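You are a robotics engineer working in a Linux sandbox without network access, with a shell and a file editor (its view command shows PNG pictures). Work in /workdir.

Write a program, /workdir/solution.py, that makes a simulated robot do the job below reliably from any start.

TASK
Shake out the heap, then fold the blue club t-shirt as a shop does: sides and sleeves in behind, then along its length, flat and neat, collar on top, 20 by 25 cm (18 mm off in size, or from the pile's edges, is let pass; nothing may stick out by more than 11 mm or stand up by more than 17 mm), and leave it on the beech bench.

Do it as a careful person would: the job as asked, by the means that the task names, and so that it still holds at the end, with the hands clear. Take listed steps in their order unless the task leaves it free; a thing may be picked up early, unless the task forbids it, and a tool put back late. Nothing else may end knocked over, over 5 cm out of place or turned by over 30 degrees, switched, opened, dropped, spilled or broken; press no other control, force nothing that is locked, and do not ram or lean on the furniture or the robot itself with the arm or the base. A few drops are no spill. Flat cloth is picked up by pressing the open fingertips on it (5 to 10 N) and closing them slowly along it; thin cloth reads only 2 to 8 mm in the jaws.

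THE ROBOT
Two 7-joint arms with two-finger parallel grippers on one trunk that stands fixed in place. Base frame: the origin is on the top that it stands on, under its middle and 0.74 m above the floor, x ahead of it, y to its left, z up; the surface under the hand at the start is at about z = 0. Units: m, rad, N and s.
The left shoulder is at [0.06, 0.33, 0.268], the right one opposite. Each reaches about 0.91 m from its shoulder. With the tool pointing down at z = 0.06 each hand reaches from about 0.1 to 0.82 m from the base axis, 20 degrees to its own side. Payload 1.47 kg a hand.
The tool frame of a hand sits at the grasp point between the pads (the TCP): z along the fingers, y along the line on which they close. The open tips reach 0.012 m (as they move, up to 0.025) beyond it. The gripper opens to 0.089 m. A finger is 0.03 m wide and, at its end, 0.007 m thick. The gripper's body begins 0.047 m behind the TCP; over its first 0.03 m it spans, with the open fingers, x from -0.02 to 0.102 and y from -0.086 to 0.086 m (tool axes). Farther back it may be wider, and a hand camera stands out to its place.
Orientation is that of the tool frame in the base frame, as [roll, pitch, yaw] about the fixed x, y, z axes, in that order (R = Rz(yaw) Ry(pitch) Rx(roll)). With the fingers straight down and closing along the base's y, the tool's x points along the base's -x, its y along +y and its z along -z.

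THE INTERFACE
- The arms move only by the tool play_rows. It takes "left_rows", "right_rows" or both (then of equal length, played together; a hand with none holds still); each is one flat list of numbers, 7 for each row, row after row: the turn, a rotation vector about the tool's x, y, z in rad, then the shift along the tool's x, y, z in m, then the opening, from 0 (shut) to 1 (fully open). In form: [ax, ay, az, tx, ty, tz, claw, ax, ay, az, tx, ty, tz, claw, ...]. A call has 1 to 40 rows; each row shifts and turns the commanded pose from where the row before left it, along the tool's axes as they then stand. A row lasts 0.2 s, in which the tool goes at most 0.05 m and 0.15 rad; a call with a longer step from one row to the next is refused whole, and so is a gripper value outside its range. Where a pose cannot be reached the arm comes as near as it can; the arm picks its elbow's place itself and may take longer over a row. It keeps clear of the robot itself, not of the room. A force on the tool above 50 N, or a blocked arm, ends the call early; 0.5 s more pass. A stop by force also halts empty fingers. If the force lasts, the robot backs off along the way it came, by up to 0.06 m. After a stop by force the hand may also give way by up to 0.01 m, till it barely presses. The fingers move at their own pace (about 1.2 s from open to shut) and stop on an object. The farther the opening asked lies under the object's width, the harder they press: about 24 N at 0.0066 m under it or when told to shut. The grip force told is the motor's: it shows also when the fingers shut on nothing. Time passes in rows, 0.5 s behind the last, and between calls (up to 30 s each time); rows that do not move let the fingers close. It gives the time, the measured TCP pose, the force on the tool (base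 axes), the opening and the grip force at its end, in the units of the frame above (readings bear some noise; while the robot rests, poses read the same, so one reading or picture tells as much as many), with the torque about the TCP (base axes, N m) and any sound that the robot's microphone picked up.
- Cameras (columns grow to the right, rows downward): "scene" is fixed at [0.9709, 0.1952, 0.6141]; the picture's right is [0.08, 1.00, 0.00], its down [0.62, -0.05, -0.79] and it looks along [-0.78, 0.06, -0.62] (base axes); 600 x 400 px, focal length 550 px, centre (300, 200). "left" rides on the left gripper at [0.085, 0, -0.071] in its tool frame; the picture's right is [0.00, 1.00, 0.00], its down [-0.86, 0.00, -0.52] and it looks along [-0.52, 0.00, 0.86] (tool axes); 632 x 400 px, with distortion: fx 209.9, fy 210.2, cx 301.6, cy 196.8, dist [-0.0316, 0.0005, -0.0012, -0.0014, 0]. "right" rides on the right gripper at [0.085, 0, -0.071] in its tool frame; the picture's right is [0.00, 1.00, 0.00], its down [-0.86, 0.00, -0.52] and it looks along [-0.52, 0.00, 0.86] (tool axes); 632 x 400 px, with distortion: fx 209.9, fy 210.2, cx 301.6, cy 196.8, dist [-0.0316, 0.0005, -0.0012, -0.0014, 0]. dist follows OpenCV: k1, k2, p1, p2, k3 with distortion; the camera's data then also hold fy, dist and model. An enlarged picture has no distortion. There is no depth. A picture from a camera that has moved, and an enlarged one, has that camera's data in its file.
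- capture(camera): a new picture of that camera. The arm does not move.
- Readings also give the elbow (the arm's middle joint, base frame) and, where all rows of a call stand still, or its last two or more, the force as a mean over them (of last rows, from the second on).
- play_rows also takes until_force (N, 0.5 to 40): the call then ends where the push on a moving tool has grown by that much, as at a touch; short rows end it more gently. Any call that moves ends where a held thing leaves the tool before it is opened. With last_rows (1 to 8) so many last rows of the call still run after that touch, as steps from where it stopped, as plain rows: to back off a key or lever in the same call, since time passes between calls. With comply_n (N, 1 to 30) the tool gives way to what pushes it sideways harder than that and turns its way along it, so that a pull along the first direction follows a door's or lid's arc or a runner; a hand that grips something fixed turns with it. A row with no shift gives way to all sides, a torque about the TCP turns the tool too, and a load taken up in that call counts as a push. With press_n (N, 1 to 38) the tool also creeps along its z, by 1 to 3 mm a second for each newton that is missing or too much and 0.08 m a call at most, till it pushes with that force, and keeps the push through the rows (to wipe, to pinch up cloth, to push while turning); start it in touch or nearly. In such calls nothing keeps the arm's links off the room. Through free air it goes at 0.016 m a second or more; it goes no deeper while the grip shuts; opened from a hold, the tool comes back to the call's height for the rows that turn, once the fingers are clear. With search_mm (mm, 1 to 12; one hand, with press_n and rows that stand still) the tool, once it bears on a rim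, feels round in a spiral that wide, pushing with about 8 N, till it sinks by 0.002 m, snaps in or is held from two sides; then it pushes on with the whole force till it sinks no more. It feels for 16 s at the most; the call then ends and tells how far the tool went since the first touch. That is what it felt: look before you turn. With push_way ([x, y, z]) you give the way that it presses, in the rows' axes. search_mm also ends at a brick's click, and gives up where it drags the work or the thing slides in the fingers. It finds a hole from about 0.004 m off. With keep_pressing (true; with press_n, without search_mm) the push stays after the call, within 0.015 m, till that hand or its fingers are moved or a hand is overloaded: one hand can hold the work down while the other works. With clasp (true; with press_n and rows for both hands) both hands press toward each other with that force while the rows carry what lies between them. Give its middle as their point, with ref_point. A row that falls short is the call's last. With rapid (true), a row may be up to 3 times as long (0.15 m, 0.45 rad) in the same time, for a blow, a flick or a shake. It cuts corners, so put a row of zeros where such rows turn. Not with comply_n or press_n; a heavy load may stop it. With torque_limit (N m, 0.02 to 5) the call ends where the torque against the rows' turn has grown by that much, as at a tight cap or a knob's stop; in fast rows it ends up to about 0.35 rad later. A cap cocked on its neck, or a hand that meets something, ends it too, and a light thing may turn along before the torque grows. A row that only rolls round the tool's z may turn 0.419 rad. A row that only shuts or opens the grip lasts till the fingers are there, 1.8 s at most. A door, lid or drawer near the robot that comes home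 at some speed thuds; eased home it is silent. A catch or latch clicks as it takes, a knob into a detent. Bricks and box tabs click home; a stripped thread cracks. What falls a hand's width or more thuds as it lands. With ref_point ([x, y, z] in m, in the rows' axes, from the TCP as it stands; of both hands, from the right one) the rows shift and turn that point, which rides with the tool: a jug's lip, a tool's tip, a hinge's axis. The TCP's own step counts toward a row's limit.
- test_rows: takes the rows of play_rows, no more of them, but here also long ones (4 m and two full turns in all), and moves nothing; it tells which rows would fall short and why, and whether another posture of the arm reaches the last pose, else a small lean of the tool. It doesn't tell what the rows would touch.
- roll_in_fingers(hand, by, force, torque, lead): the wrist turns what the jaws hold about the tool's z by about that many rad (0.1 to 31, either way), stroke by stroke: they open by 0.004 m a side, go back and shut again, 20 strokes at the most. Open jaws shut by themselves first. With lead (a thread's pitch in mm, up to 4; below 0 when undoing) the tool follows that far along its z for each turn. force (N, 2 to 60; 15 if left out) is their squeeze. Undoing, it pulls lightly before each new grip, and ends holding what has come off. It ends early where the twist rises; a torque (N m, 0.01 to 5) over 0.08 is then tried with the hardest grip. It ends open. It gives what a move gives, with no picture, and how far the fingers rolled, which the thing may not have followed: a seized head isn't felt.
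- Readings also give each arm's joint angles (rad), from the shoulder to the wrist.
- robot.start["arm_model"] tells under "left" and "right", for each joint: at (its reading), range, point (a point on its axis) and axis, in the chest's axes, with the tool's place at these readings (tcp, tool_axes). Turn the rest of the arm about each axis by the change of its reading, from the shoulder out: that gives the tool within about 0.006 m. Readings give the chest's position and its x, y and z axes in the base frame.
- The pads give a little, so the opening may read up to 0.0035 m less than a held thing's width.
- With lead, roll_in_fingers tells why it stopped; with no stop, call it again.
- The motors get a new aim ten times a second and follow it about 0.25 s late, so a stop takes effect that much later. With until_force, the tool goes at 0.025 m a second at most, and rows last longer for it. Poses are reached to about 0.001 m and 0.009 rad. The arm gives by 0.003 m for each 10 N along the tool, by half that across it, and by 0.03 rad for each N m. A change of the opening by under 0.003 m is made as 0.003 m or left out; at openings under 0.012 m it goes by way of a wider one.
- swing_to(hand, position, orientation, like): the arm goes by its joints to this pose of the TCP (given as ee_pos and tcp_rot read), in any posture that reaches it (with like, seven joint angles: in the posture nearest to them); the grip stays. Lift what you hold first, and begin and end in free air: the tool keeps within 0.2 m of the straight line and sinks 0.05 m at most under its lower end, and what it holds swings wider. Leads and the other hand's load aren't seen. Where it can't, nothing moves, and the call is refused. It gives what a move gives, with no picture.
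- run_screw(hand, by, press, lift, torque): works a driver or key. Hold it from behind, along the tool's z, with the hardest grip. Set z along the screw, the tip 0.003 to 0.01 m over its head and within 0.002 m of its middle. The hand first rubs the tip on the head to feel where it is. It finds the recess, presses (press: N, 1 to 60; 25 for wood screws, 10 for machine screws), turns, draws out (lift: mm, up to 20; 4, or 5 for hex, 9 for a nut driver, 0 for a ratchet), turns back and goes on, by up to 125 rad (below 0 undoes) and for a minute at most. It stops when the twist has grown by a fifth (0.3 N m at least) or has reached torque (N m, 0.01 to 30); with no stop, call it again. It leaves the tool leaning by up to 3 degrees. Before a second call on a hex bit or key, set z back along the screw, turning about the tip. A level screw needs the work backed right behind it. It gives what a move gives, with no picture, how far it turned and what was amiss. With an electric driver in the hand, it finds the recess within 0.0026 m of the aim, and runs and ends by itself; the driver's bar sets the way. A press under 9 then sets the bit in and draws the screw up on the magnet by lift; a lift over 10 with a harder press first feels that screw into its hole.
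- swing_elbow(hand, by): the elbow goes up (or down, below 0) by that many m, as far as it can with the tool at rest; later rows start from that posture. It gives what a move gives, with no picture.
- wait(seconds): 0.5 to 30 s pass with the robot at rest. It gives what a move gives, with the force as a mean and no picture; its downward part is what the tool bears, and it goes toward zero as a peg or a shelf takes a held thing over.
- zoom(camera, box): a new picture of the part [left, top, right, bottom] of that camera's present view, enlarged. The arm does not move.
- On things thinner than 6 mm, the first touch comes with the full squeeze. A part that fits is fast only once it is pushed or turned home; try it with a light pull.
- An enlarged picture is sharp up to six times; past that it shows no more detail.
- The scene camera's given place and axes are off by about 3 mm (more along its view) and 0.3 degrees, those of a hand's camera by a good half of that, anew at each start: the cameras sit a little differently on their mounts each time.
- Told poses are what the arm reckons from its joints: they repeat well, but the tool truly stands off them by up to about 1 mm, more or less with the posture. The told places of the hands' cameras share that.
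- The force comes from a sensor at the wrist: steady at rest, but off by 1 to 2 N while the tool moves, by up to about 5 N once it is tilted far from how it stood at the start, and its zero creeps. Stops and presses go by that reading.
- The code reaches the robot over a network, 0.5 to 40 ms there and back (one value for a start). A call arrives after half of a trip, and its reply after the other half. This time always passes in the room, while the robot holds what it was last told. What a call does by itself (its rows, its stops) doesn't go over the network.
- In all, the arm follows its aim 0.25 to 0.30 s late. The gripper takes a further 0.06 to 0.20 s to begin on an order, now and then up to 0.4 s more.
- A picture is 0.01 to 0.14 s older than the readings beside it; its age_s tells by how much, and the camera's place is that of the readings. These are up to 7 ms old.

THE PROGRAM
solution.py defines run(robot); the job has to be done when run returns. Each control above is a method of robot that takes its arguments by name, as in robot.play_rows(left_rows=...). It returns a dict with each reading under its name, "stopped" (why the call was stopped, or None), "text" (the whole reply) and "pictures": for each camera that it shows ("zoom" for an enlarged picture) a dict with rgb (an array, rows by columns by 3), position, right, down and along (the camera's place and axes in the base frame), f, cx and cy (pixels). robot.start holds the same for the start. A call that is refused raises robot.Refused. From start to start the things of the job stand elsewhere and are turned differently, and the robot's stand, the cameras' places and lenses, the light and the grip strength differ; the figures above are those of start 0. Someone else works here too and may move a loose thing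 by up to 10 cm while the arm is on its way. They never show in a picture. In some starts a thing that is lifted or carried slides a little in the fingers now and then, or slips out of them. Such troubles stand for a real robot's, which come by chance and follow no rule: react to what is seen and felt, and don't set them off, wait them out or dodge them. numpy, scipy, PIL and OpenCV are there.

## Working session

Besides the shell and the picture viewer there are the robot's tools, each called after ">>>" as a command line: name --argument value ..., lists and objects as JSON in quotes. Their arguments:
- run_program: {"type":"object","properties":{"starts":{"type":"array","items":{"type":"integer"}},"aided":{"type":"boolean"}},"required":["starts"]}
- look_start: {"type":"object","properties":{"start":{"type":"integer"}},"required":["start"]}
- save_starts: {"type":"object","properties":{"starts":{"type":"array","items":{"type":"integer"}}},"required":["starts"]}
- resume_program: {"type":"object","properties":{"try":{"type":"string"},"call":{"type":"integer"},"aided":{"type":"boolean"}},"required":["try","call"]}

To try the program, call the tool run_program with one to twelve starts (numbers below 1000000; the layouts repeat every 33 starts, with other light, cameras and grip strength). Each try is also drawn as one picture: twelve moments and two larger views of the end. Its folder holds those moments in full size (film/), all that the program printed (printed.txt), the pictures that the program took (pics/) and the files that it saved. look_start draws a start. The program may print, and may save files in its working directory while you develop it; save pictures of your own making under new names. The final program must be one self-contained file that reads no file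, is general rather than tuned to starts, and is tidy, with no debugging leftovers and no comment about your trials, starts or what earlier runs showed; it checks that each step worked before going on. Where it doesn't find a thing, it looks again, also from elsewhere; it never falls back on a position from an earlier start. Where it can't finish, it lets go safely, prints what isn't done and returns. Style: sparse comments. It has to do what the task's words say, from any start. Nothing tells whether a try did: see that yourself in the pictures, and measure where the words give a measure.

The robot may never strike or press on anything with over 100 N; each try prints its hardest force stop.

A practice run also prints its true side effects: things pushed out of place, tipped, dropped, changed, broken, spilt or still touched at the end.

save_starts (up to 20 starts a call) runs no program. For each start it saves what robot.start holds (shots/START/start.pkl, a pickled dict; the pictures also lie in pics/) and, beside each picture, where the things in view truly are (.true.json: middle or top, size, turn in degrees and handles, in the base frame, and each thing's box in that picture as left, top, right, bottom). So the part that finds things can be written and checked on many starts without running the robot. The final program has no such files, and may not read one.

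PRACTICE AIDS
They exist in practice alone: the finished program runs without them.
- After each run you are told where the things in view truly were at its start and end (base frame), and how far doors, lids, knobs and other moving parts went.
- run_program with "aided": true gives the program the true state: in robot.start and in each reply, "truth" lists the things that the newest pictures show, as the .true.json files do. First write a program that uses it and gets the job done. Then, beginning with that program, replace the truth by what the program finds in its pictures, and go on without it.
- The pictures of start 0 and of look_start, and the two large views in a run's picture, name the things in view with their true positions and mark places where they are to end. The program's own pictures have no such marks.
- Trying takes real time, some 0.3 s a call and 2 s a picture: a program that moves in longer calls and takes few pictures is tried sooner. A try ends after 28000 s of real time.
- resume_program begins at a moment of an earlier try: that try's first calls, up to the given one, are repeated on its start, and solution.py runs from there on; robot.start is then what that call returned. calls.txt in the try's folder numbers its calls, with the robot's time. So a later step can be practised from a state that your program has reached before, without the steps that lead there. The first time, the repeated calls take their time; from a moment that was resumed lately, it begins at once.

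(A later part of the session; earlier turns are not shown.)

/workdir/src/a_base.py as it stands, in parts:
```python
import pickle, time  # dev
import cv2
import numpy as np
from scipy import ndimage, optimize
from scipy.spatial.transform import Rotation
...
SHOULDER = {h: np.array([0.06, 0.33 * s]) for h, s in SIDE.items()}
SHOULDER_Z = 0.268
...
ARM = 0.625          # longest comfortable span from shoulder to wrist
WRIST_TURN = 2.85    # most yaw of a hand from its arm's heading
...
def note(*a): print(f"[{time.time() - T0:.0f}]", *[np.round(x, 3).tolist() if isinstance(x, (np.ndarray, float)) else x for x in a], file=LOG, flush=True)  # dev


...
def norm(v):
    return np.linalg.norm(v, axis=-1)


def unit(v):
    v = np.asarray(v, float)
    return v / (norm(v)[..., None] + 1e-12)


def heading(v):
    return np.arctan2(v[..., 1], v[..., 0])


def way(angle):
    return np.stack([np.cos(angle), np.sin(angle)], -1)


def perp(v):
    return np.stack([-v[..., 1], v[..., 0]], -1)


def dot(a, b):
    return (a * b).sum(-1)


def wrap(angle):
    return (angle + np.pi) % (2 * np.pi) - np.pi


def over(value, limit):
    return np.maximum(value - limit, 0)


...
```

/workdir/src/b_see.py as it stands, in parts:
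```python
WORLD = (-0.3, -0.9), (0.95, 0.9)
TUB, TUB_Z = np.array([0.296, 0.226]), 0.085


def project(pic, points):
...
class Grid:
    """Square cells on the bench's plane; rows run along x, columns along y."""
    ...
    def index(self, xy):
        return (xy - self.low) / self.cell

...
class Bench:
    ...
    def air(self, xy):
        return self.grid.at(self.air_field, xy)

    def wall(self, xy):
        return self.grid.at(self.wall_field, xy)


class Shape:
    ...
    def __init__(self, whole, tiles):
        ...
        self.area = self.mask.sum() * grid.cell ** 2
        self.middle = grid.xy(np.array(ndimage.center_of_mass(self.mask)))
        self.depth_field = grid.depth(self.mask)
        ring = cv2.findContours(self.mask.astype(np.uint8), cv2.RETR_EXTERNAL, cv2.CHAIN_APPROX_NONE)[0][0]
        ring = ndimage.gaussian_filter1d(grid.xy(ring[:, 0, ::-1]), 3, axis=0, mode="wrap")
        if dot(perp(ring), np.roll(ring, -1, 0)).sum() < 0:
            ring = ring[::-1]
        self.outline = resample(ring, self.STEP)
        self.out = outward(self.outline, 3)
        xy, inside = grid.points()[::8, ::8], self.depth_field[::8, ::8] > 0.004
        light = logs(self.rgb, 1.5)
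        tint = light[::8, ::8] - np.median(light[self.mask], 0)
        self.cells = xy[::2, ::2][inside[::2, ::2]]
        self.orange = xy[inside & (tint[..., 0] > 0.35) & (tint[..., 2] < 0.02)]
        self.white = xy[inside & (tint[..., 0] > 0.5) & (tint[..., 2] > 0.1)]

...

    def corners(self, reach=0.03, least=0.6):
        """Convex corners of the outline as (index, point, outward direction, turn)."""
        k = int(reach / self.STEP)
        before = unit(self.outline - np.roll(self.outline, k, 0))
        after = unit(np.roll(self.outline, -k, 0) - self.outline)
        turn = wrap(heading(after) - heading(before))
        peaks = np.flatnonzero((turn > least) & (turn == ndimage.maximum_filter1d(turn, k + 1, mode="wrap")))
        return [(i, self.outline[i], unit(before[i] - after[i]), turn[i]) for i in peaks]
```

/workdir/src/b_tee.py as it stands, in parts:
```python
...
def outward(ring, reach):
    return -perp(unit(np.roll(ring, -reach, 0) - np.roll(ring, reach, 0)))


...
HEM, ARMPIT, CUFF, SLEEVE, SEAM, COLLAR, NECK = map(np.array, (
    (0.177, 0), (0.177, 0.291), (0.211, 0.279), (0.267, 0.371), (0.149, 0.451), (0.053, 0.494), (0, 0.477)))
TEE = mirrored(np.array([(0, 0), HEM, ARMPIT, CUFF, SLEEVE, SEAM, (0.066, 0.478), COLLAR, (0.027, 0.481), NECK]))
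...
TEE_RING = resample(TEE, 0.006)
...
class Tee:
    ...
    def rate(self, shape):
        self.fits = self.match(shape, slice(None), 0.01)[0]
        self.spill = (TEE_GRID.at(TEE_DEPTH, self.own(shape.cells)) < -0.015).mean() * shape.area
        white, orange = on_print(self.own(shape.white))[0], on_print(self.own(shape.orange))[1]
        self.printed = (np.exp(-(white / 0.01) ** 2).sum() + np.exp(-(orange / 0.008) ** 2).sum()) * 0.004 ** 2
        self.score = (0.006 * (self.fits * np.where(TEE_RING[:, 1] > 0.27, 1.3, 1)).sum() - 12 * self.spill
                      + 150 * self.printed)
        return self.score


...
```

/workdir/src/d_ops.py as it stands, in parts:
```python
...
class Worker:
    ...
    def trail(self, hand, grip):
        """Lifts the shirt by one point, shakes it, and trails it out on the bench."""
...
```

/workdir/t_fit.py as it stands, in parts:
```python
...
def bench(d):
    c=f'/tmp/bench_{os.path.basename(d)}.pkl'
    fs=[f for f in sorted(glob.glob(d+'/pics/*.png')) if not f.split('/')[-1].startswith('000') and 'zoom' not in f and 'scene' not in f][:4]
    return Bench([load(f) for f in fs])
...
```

View /workdir/pics/m.png

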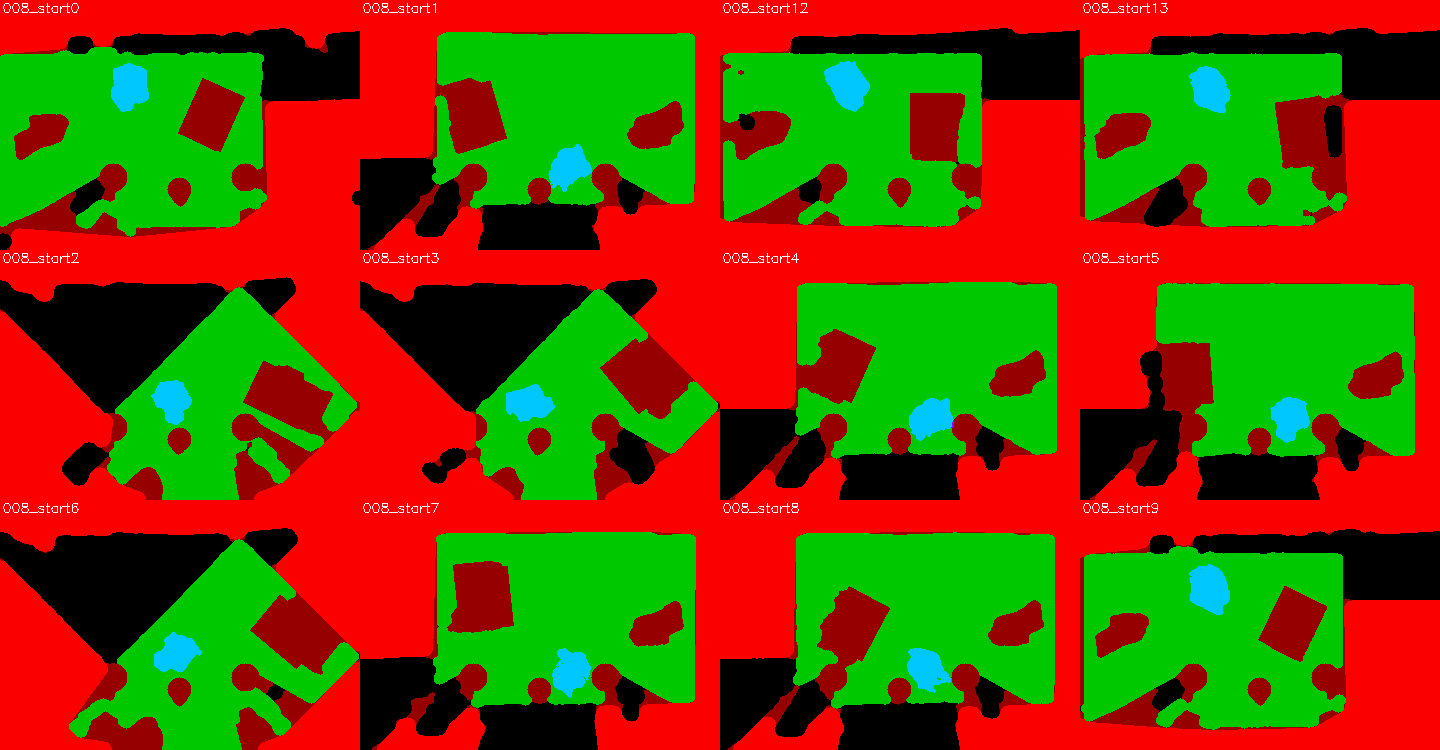

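```bash
cd /workdir && cat > src/c_plan.py <<'E'


def off_line(point, a, b):
    t = np.clip(dot(point - a, b - a) / (dot(b - a, b - a) + 1e-9), 0, 1)
    return norm(a + (b - a) * t[..., None] - point)


def arm_strain(hand, xy, farthest):
    """How far a hand at xy is beyond what its arm does with ease, in metres."""
    r = norm(xy - SHOULDER[hand])
    return (over(r, farthest) + over(0.24, r) + over(0.16, norm(xy)) + over(0.12, off_line(np.zeros(2), SHOULDER[hand], xy))
            + over(0.2, norm(xy - SHOULDER[hand] * [1, -1])) + over(-0.05, xy[..., 0] - 0.1))


def pair_strain(left, right, farthest):
    a, b = SHOULDER["left"], SHOULDER["right"]
    apart = np.minimum(off_line(left, b, right), off_line(right, a, left))
    crossed = ((dot(perp(left - a), b - a) * dot(perp(left - a), right - a) < 0)
               & (dot(perp(right - b), a - b) * dot(perp(right - b), left - b) < 0))
    return (arm_strain("left", left, farthest) + arm_strain("right", right, farthest)
            + over(0.16, np.where(crossed, -apart, apart)))


def spot_strain(bench, xy):
    """How far a hand that comes down at xy lacks room."""
    return over(0.075, bench.air(xy)) + over(0.13, bench.wall(xy)) + over(0.025, bench.room(xy))


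def pinch_strain(bench, p, q):
    return (np.minimum(pair_strain(p, q, 0.68), pair_strain(q, p, 0.68)) + spot_strain(bench, p) + spot_strain(bench, q))


HAND_OUTLINE = np.array([(0.105, 0.025), (0.105, -0.025), (0.06, 0), (0.035, 0.075), (0.035, -0.075), (0, 0.075),
                         (0, -0.075), (-0.03, 0.07), (-0.03, -0.07), (-0.04, 0.03), (-0.04, -0.03)])


def hand_outline(p):
    return p[:2] - 0.09 * p[4:6] + HAND_OUTLINE @ np.array([way(p[3]), perp(way(p[3]))])


def knock(bench, p):
    outline = hand_outline(p)
    return over(0.03, bench.wall(outline)).max() + (p[2] < 0.06) * over(0.012, bench.air(outline)).max()


def pinch_lean(hand, xy, yaw):
    """Leans a stretched arm's hand about the line on which it closes, so that both fingers still touch."""
    out, along = xy - SHOULDER[hand], way(yaw)
    for tilt in np.arange(0, 0.41, 0.05):
        lean = along * np.sign(dot(along, out)) * tilt
        top = out - 0.272 * np.sin(tilt) * unit(lean)
        radial = dot(unit(top), lean)
        if np.hypot(norm(top) - 0.076 * np.cos(radial), 0.272 * np.cos(tilt) - 0.076 * np.sin(radial) - SHOULDER_Z) < ARM:
            break
    return lean


def turn_wrists(bench, ways):
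    """Picks for each hand the half turn that keeps its wrist in range and its camera clear: (worst knock, ways)."""
    options = {}
    for hand, points in ways.items():
        options[hand] = []
        for half in range(-4, 5):
            turned = np.array(points) + [0, 0, 0, half * np.pi, 0, 0, 0]
            out = heading(turned[:, :2] - SHOULDER[hand])
            twist = np.abs(turned[:, 3] - out)
            if twist[0] > WRIST_TURN:
                continue
            turned[:, 3] = np.clip(turned[:, 3], out - WRIST_TURN, out + WRIST_TURN)
            worst = max(knock(bench, p) for p in turned)
            cost = 3 * worst + 0.04 * over(twist.max(), WRIST_TURN) + 0.004 * over(twist.max(), 1.6)
            options[hand].append((cost, worst, list(turned)))
    best = np.inf, None, None
    for choice in itertools.product(*options.values()):
        costs, knocks, points = zip(*choice)
        cost = sum(costs)
        if len(points) == 2:
            cost += over(0.07, min(norm(hand_outline(p)[:, None] - hand_outline(q)).min() for p, q in zip(*points)))
        if cost < best[0]:
            best = cost, max(knocks), dict(zip(ways, points))
    return best[1:]


class Places:
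    """Every place and turn at which cloth might be laid, to be costed all at once."""

    def __init__(self, bench, sides=(1,)):
        self.bench = bench
        xy = Grid((0.1, -0.6), (0.75, 0.6), 0.015).points().reshape(-1, 2)
        xy = xy[bench.room(xy) > 0.005]
        trails = way(np.radians(np.arange(0, 360, 7.5)))
        i, j, k = np.indices((len(xy), len(trails), len(sides))).reshape(3, -1)
        self.middle, self.trail = xy[i], trails[j]
        self.across = perp(self.trail) * np.array(sides)[k, None]
        self.cost = np.zeros(len(i))

    def at(self, across, behind):
        return self.middle + across * self.across + behind * self.trail

    def need_room(self, points):
        for across, behind, weight in points:
            room = self.bench.room(self.at(across, behind))
            self.cost += weight * (over(0.012, room) + 0.05 * over(0.05, room))

    def keep(self, count):
        chosen = np.argsort(self.cost)[:count]
        self.middle, self.trail, self.across, self.cost = (
            v[chosen] for v in (self.middle, self.trail, self.across, self.cost))

    def ranked(self, count):
        """The cheapest places, each well apart from those before it."""
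        cost = self.cost.copy()
        for _ in range(count):
            i = np.argmin(cost)
            yield self.cost[i], self.middle[i], self.trail[i], self.across[i]
            cost[(norm(self.middle - self.middle[i]) < 0.035) & (dot(self.trail, self.trail[i]) > 0.97)] = np.inf


def plan_cone(bench, hand, length=0.52):
    """Where one hand should trail the hanging shirt out, so that two hands then reach its ends."""
    places = Places(bench)
    places.need_room([(a, b, 1) for a, b in ((0, 0), (0, 0.13), (0.06, 0.25), (-0.06, 0.25), (0.08, 0.4), (-0.08, 0.4), (0, length))])
    places.keep(20000)
    end, far = places.at(0, 0), places.at(0, length - 0.04)
    places.cost += 2 * (arm_strain(hand, end, 0.68) + arm_strain(hand, far, 0.7) + arm_strain(hand, places.at(0, length / 2), 0.7))
    places.cost += 2 * spot_strain(bench, end) + pinch_strain(bench, end, far) + pinch_strain(bench, end, places.at(0, length - 0.12))
    return places.ranked(3)


def plan_lay(bench, hold):
    """Places for laying down what two hands hold, cheapest first."""
    places = Places(bench, hold.sides)
    half = hold.span / 2
    places.cost += 2 * pair_strain(places.at(half, 0), places.at(-half, 0), 0.7)
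    places.keep(40000)
    places.need_room(hold.cloth)
    places.keep(15000)
    for behind, z in hold.path:
        left, right = places.at(half, behind), places.at(-half, behind)
        places.cost += pair_strain(left, right, np.interp(z, (0.02, 0.2, 0.4, 0.55), (0.7, 0.8, 0.81, 0.78)))
        for xy in (left, right):
            places.cost += over(0.13, bench.wall(xy)) + (z < 0.06) * 2 * over(0.07, bench.air(xy))
    for weight, pairs in hold.later:
        places.cost += weight * np.min([pinch_strain(bench, places.at(*p), places.at(*q)) for p, q in pairs], 0)
    return places.ranked(6)
E
sed -i 's/^import cv2$/import itertools\n\nimport cv2/' src/a_base.py
cat > src/c_hold.py <<'E'


OPEN = 0.5           # opening from which a pinch closes
CREST = 0.018        # height of the pinched ridge over the fingertips
WIDTH, LENGTH = 0.2, 0.25
HEM_EDGE, TOP_EDGE = np.array([WIDTH / 2, 0]), np.array([WIDTH / 2, 0.467])


class Grip:
    """A pinch at xy that raises a ridge along the given direction; the hand drifts by shift as it closes."""

    def __init__(self, xy, ridge, shift=(0, 0), own=None):
        self.xy, self.yaw, self.shift, self.own = np.array(xy), heading(ridge), np.array(shift, float), own

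    def pose(self, hand):
        return pose(self.xy, 0.008, self.yaw, pinch_lean(hand, self.xy, self.yaw), OPEN)


def corner_grip(corner, own=None):
    return Grip(corner.xy - 0.019 * corner.out, corner.out, -0.007 * corner.out, own)


def trailing(drop, drag=0.05):
    """The hands' way, as (behind their last place, height), that lays hanging cloth out behind them."""
    return [(drop - drag, drop + 0.04), (drop / 2, drop / 2 + 0.02), (0.04, 0.04), (0, 0.014)]


class Hold:
    """Two pinches and how the cloth is to be put down, in (toward the left hand, behind the hands)."""
    taut, shakes, wipe = True, 2, 0.0

    def __init__(self, name, left, right):
        self.name, self.grips = name, {"left": left, "right": right}
        self.line = left.xy - right.xy
        self.span, self.sides, self.later = norm(self.line), (1, -1), []

    def same_face(self, toward):
        """The side that leaves the same face up, for cloth that now lies in the direction toward."""
        return 1 if dot(perp(toward), self.line) > 0 else -1


class BlindHold(Hold):
    """By two corners of unknown kind."""

    def __init__(self, left, right):
        super().__init__("blind", left, right)
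        self.span = min(self.span + 0.03, 0.53)
        a, drop = self.span / 2, np.interp(self.span, (0.32, 0.52), (0.45, 0.33))
        self.path = trailing(drop)
        foot = np.interp(self.span, (0.32, 0.52), (0.16, 0.1))
        self.cloth = [(x * np.interp(b, (0, 1), (a + 0.02, foot)), b * drop, 1 - 0.4 * b)
                      for x in (-1, -0.5, 0, 0.5, 1) for b in (0, 0.33, 0.67, 1)]
        if self.span > 0.44:
            self.later = [(0.5, [((s * a, 0), (-s * 0.1, 0.2))]) for s in (1, -1)]
        else:
            self.later = [(0.3, [((s * a, 0), (s * a, drop - 0.08))]) for s in (1, -1)]


class FlatHold(Hold):
    """By two known points of the shirt, to lay it out front up."""

    def __init__(self, name, left, right, tee):
        super().__init__(name, left, right)
        self.span = norm(left.own - right.own)
        across, middle = unit(left.own - right.own), (left.own + right.own) / 2
        behind = perp(across) * np.sign(dot(perp(across), [0, 0.25] - middle))

        def local(uv):
            return (np.array(uv) - middle) @ np.array([across, behind]).T

        drop = local(TEE)[:, 1].max() - 0.01
        self.path = trailing(drop)
        body = local([(u, v) for u in (-0.177, -0.09, 0, 0.09, 0.177) for v in (0, 0.12, 0.24, 0.35, 0.46)])
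        sleeves = local([(s * u, v) for s in (1, -1) for u, v in (CUFF, SLEEVE, (0.22, 0.36))])
        self.cloth = [(a, b, 0.7) for a, b in body if b > -0.03] + [(a, b, 0.4) for a, b in sleeves if b > -0.03]
        pairs = [local([(s * 0.1, 0.016), (s * 0.1, 0.45)]) for s in (1, -1)]
        self.later = [(3, [max(pairs, key=lambda p: p[:, 1].sum())] if name == "side" else pairs)]
        if name in ("top", "sleeve"):
            self.later.append((1.5, [local([(0.16, 0.015), (-0.16, 0.015)])]))
        if name == "side" or name == "hem" and tee.front:
            self.sides = (self.same_face(tee.turned(behind)) * (1 if tee.front else -1),)


class SideFold(Hold):
    """By the ends of one fold line: its flap hangs behind, and the other flap is laid down first."""
    taut, shakes, wipe = False, 1, 0.03

    def __init__(self, left, right, tee):
        super().__init__("sides", left, right)
        self.span += 0.003
        turn = WIDTH - CREST
        self.path = [(-0.025, 2 * turn + 0.025), (turn, turn), (0.02, 0.02), (0, 0.008)]
        self.cloth = [(a, b, 1.5) for a in np.linspace(-0.26, 0.26, 7) for b in (-0.03, 0.08, turn + 0.015)]
        middle = WIDTH / 2 - CREST
        self.later = [(4, [((0, middle - 0.088), (0, middle + 0.088))])]
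        self.sides = (self.same_face(tee.turned([-left.own[0], 0])),)


class HalfFold(Hold):
    """By both edges halfway along: the hem's half is trailed in under the collar's half."""
    taut, shakes, wipe = False, 0, 0.03

    def __init__(self, left, right, up):
        super().__init__("half", left, right)
        self.span += 0.002
        drop = LENGTH - CREST
        self.path = [(drop + 0.03, drop + 0.025), (drop / 2 + 0.03, drop / 2), (0.04, 0.025), (0, 0.01)]
        self.cloth = [(a, b, 2) for a in (-0.12, 0, 0.12) for b in (-0.05, 0.08, 0.19, drop + 0.05)]
        self.sides = (self.same_face(up),)


def edge_anchor(shape, tee, own):
    """A pinch where the seen outline runs along the flat shirt's hem or shoulder, and how surely it does."""
    part = np.argsort(norm(TEE_RING - own))[:7]
    weight, seen = tee.match(shape, part, 0.016)
    up = np.array([0, 1 if own[1] > 0.2 else -1])
    out = tee.turned(up)
    point = tee.at(own) + out * np.median(dot(seen - tee.at(TEE_RING[part]), out))
    return np.mean(weight), Grip(point - 0.016 * out, out, own=own - 0.016 * up)


def corner_anchor(shape, tee, own):
    """A pinch at the seen corner that best matches one of the flat shirt, and how well it does."""
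    out = unit(own - [0, 0.2])

    def match(corner):
        return np.exp(-(norm(corner.xy - tee.at(own)) / 0.06) ** 2 - (1 - dot(corner.out, tee.turned(out))) ** 2 / 0.3)

    corner = max(shape.corners, key=match)
    return match(corner), corner_grip(corner, own - 0.019 * out)


def top_edge(u):
    return np.array([u, np.interp(abs(u), (0.066, SEAM[0], SLEEVE[0]), (0.478, SEAM[1], SLEEVE[1]))])


def known_holds(shape, tee):
    """Holds by parts of the shirt that lie open, as (worth, name, grip, grip)."""
    found, corners, tops = [], [], []
    for s in (1, -1):
        corner, sleeve = (corner_anchor(shape, tee, p * [s, 1]) for p in (HEM, SLEEVE))
        hems = [(0.85 * corner[0], corner[1])]
        shoulders = []
        for u, share in ((0.075, 0.8), (0.1, 1), (0.135, 0.95), (0.18, 0.7)):
            sure, grip = edge_anchor(shape, tee, top_edge(s * u))
            shoulders.append((share * sure, grip))
            if u < 0.15:
                sure, grip = edge_anchor(shape, tee, np.array([s * u, 0]))
                hems.append((share * sure, grip))
        hems, shoulders = (sorted(v, key=lambda a: -a[0])[:2] for v in (hems, shoulders))
        found += [(min(a[0], b[0]) + 0.1 * (a[0] + b[0]), "side", a[1], b[1]) for a in hems for b in shoulders]
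        found.append((0.45 * min(corner[0], sleeve[0]), "sleeve", corner[1], sleeve[1]))
        corners.append(corner)
        tops.append([(0.8 * sleeve[0], sleeve[1]), edge_anchor(shape, tee, top_edge(s * 0.135))])
    found.append((0.8 * min(corners[0][0], corners[1][0]), "hem", corners[0][1], corners[1][1]))
    found += [(0.55 * min(a[0], b[0]), "top", a[1], b[1]) for a in tops[0] for b in tops[1]]
    return [hold for hold in found if hold[0] > 0.25]


def fold_lines(shape, tee):
    """Pinches at the ends of each fold line beside which the shirt lies flat and square."""
    u, v = TEE_RING.T
    for s in (1, -1):
        stretches = ((v < 0.002) & (s * u > -0.03), (np.abs(s * u - HEM[0]) < 0.002) & (v < 0.27),
                     (v > 0.43) & (s * u > 0) & (s * u < 0.18))
        snug = tee.snug(shape, np.any(stretches, 0), (0.015, 0.01, 0.008, 0.008))
        fits = [snug.match(shape, part, 0.008)[0].mean() for part in stretches]
        ends = [edge_anchor(shape, snug, p * [s, 1]) for p in (HEM_EDGE, TOP_EDGE)]
        note("  fold line", s, np.array(fits), ends[0][0], ends[1][0])  # dev
        if min(fits) > 0.55 and min(ends[0][0], ends[1][0]) > 0.8:
            yield 1 + np.mean(fits), "sides", ends[0][1], ends[1][1]


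def blind_holds(shape, held):
    """Holds for a shirt that is not yet recognised; held tells where the hands last let it go."""
    corners = shape.corners
    if len(held) == 2:
        across = perp(unit(held[0] - held[1]))
        depth = [abs(dot(c.xy - held[0], across)) for c in corners]
    else:
        depth = [norm(c.xy - (held[0] if held else shape.middle)) for c in corners]
    fresh = [(d / max(depth)) ** 3 * np.interp(c.turn, (0.6, 1.5), (0.7, 1)) for c, d in zip(corners, depth)]
    found = [(0.1 + 0.08 * f, "cone", corner_grip(c), None) for c, f in zip(corners, fresh)]
    ends = [min(corners, key=lambda c: norm(c.xy - xy)) for xy in held]
    for corner, f in zip(corners, fresh):
        for end in ends:
            span = norm(corner.xy - end.xy)
            if len(held) == 1:
                worth = 0.4 * f * np.interp(span, (0.41, 0.49), (0, 1))
            else:
                worth = 0.3 * f * np.interp(span, (0.16, 0.28, 0.38, 0.5), (0, 1, 1, 0.8)) * np.interp(max(depth), (0.1, 0.17), (0, 1))
            if worth > 0.1:
                found.append((worth, "blind", corner_grip(corner), corner_grip(end)))
    return found
E
python3 - <<'E'
s=open('/workdir/src/b_see.py').read()
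a=s.index("    def corners(self")
s=s[:a]+'''    def find_corners(self, reach=0.03, least=0.6):
        k = int(reach / self.STEP)
        before = unit(self.outline - np.roll(self.outline, k, 0))
        after = unit(np.roll(self.outline, -k, 0) - self.outline)
        turn = wrap(heading(after) - heading(before))
        peaks = np.flatnonzero((turn >= min(least, turn.max())) & (turn == ndimage.maximum_filter1d(turn, k + 1, mode="wrap")))
        return [Corner(self.outline[i], unit(before[i] - after[i]), turn[i]) for i in peaks]


class Box:
    """The rectangle that a folded shirt fills, with up toward the collar, and how neatly it does."""

    def __init__(self, shape, up):
        turn = heading(up)
        for slack in (0.6, 0.2, 0.1):
            off = wrap(4 * (heading(shape.out) - turn)) / 4
            turn += np.average(off, weights=np.exp(-(off / slack) ** 2))
        self.up, self.right = way(turn), -perp(way(turn))
        own, out = (v @ np.array([self.right, self.up]).T for v in (shape.outline, shape.out))
        edges = [s * own[s * out[:, k] > min(0.8, 0.9 * (s * out[:, k]).max()), k] for k in (0, 1) for s in (-1, 1)]
        left, right, low, high = (np.percentile(e, 60) for e in edges)
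        self.size = np.array([left + right, low + high])
        self.middle = (right - left) / 2 * self.right + (high - low) / 2 * self.up
        self.outline = own - [(right - left) / 2, (high - low) / 2]
        self.proud = np.r_[-self.outline.min(0), self.outline.max(0)] - np.tile(self.size / 2, 2)
        self.filled = shape.area / self.size.prod()

    def at(self, u, v):
        return self.middle + u * self.right + v * self.up
'''
s=s.replace('''        self.out = outward(self.outline, 3)
''','''        self.out = outward(self.outline, 3)
        self.corners = self.find_corners()
''')
s=s.replace('''TUB, TUB_Z = np.array([0.296, 0.226]), 0.085
''','''TUB, TUB_Z = np.array([0.296, 0.226]), 0.085
Corner = namedtuple("Corner", "xy out turn")
''')
open('/workdir/src/b_see.py','w').write(s)
s=open('/workdir/src/a_base.py').read()
s=s.replace("import itertools\n","import itertools\nfrom collections import namedtuple\n").replace("from scipy import ndimage, optimize","from scipy import ndimage")
open('/workdir/src/a_base.py','w').write(s)
s=open('/workdir/src/b_tee.py').read()
s=s.replace('''        self.score = (0.006''','''        self.front = self.printed > 0.0003
        self.score = (0.006''')
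open('/workdir/src/b_tee.py','w').write(s)
E
python3 t_rec.py 0.07 'runs/008_*'
```

```text
2.2241971492767334 42
```

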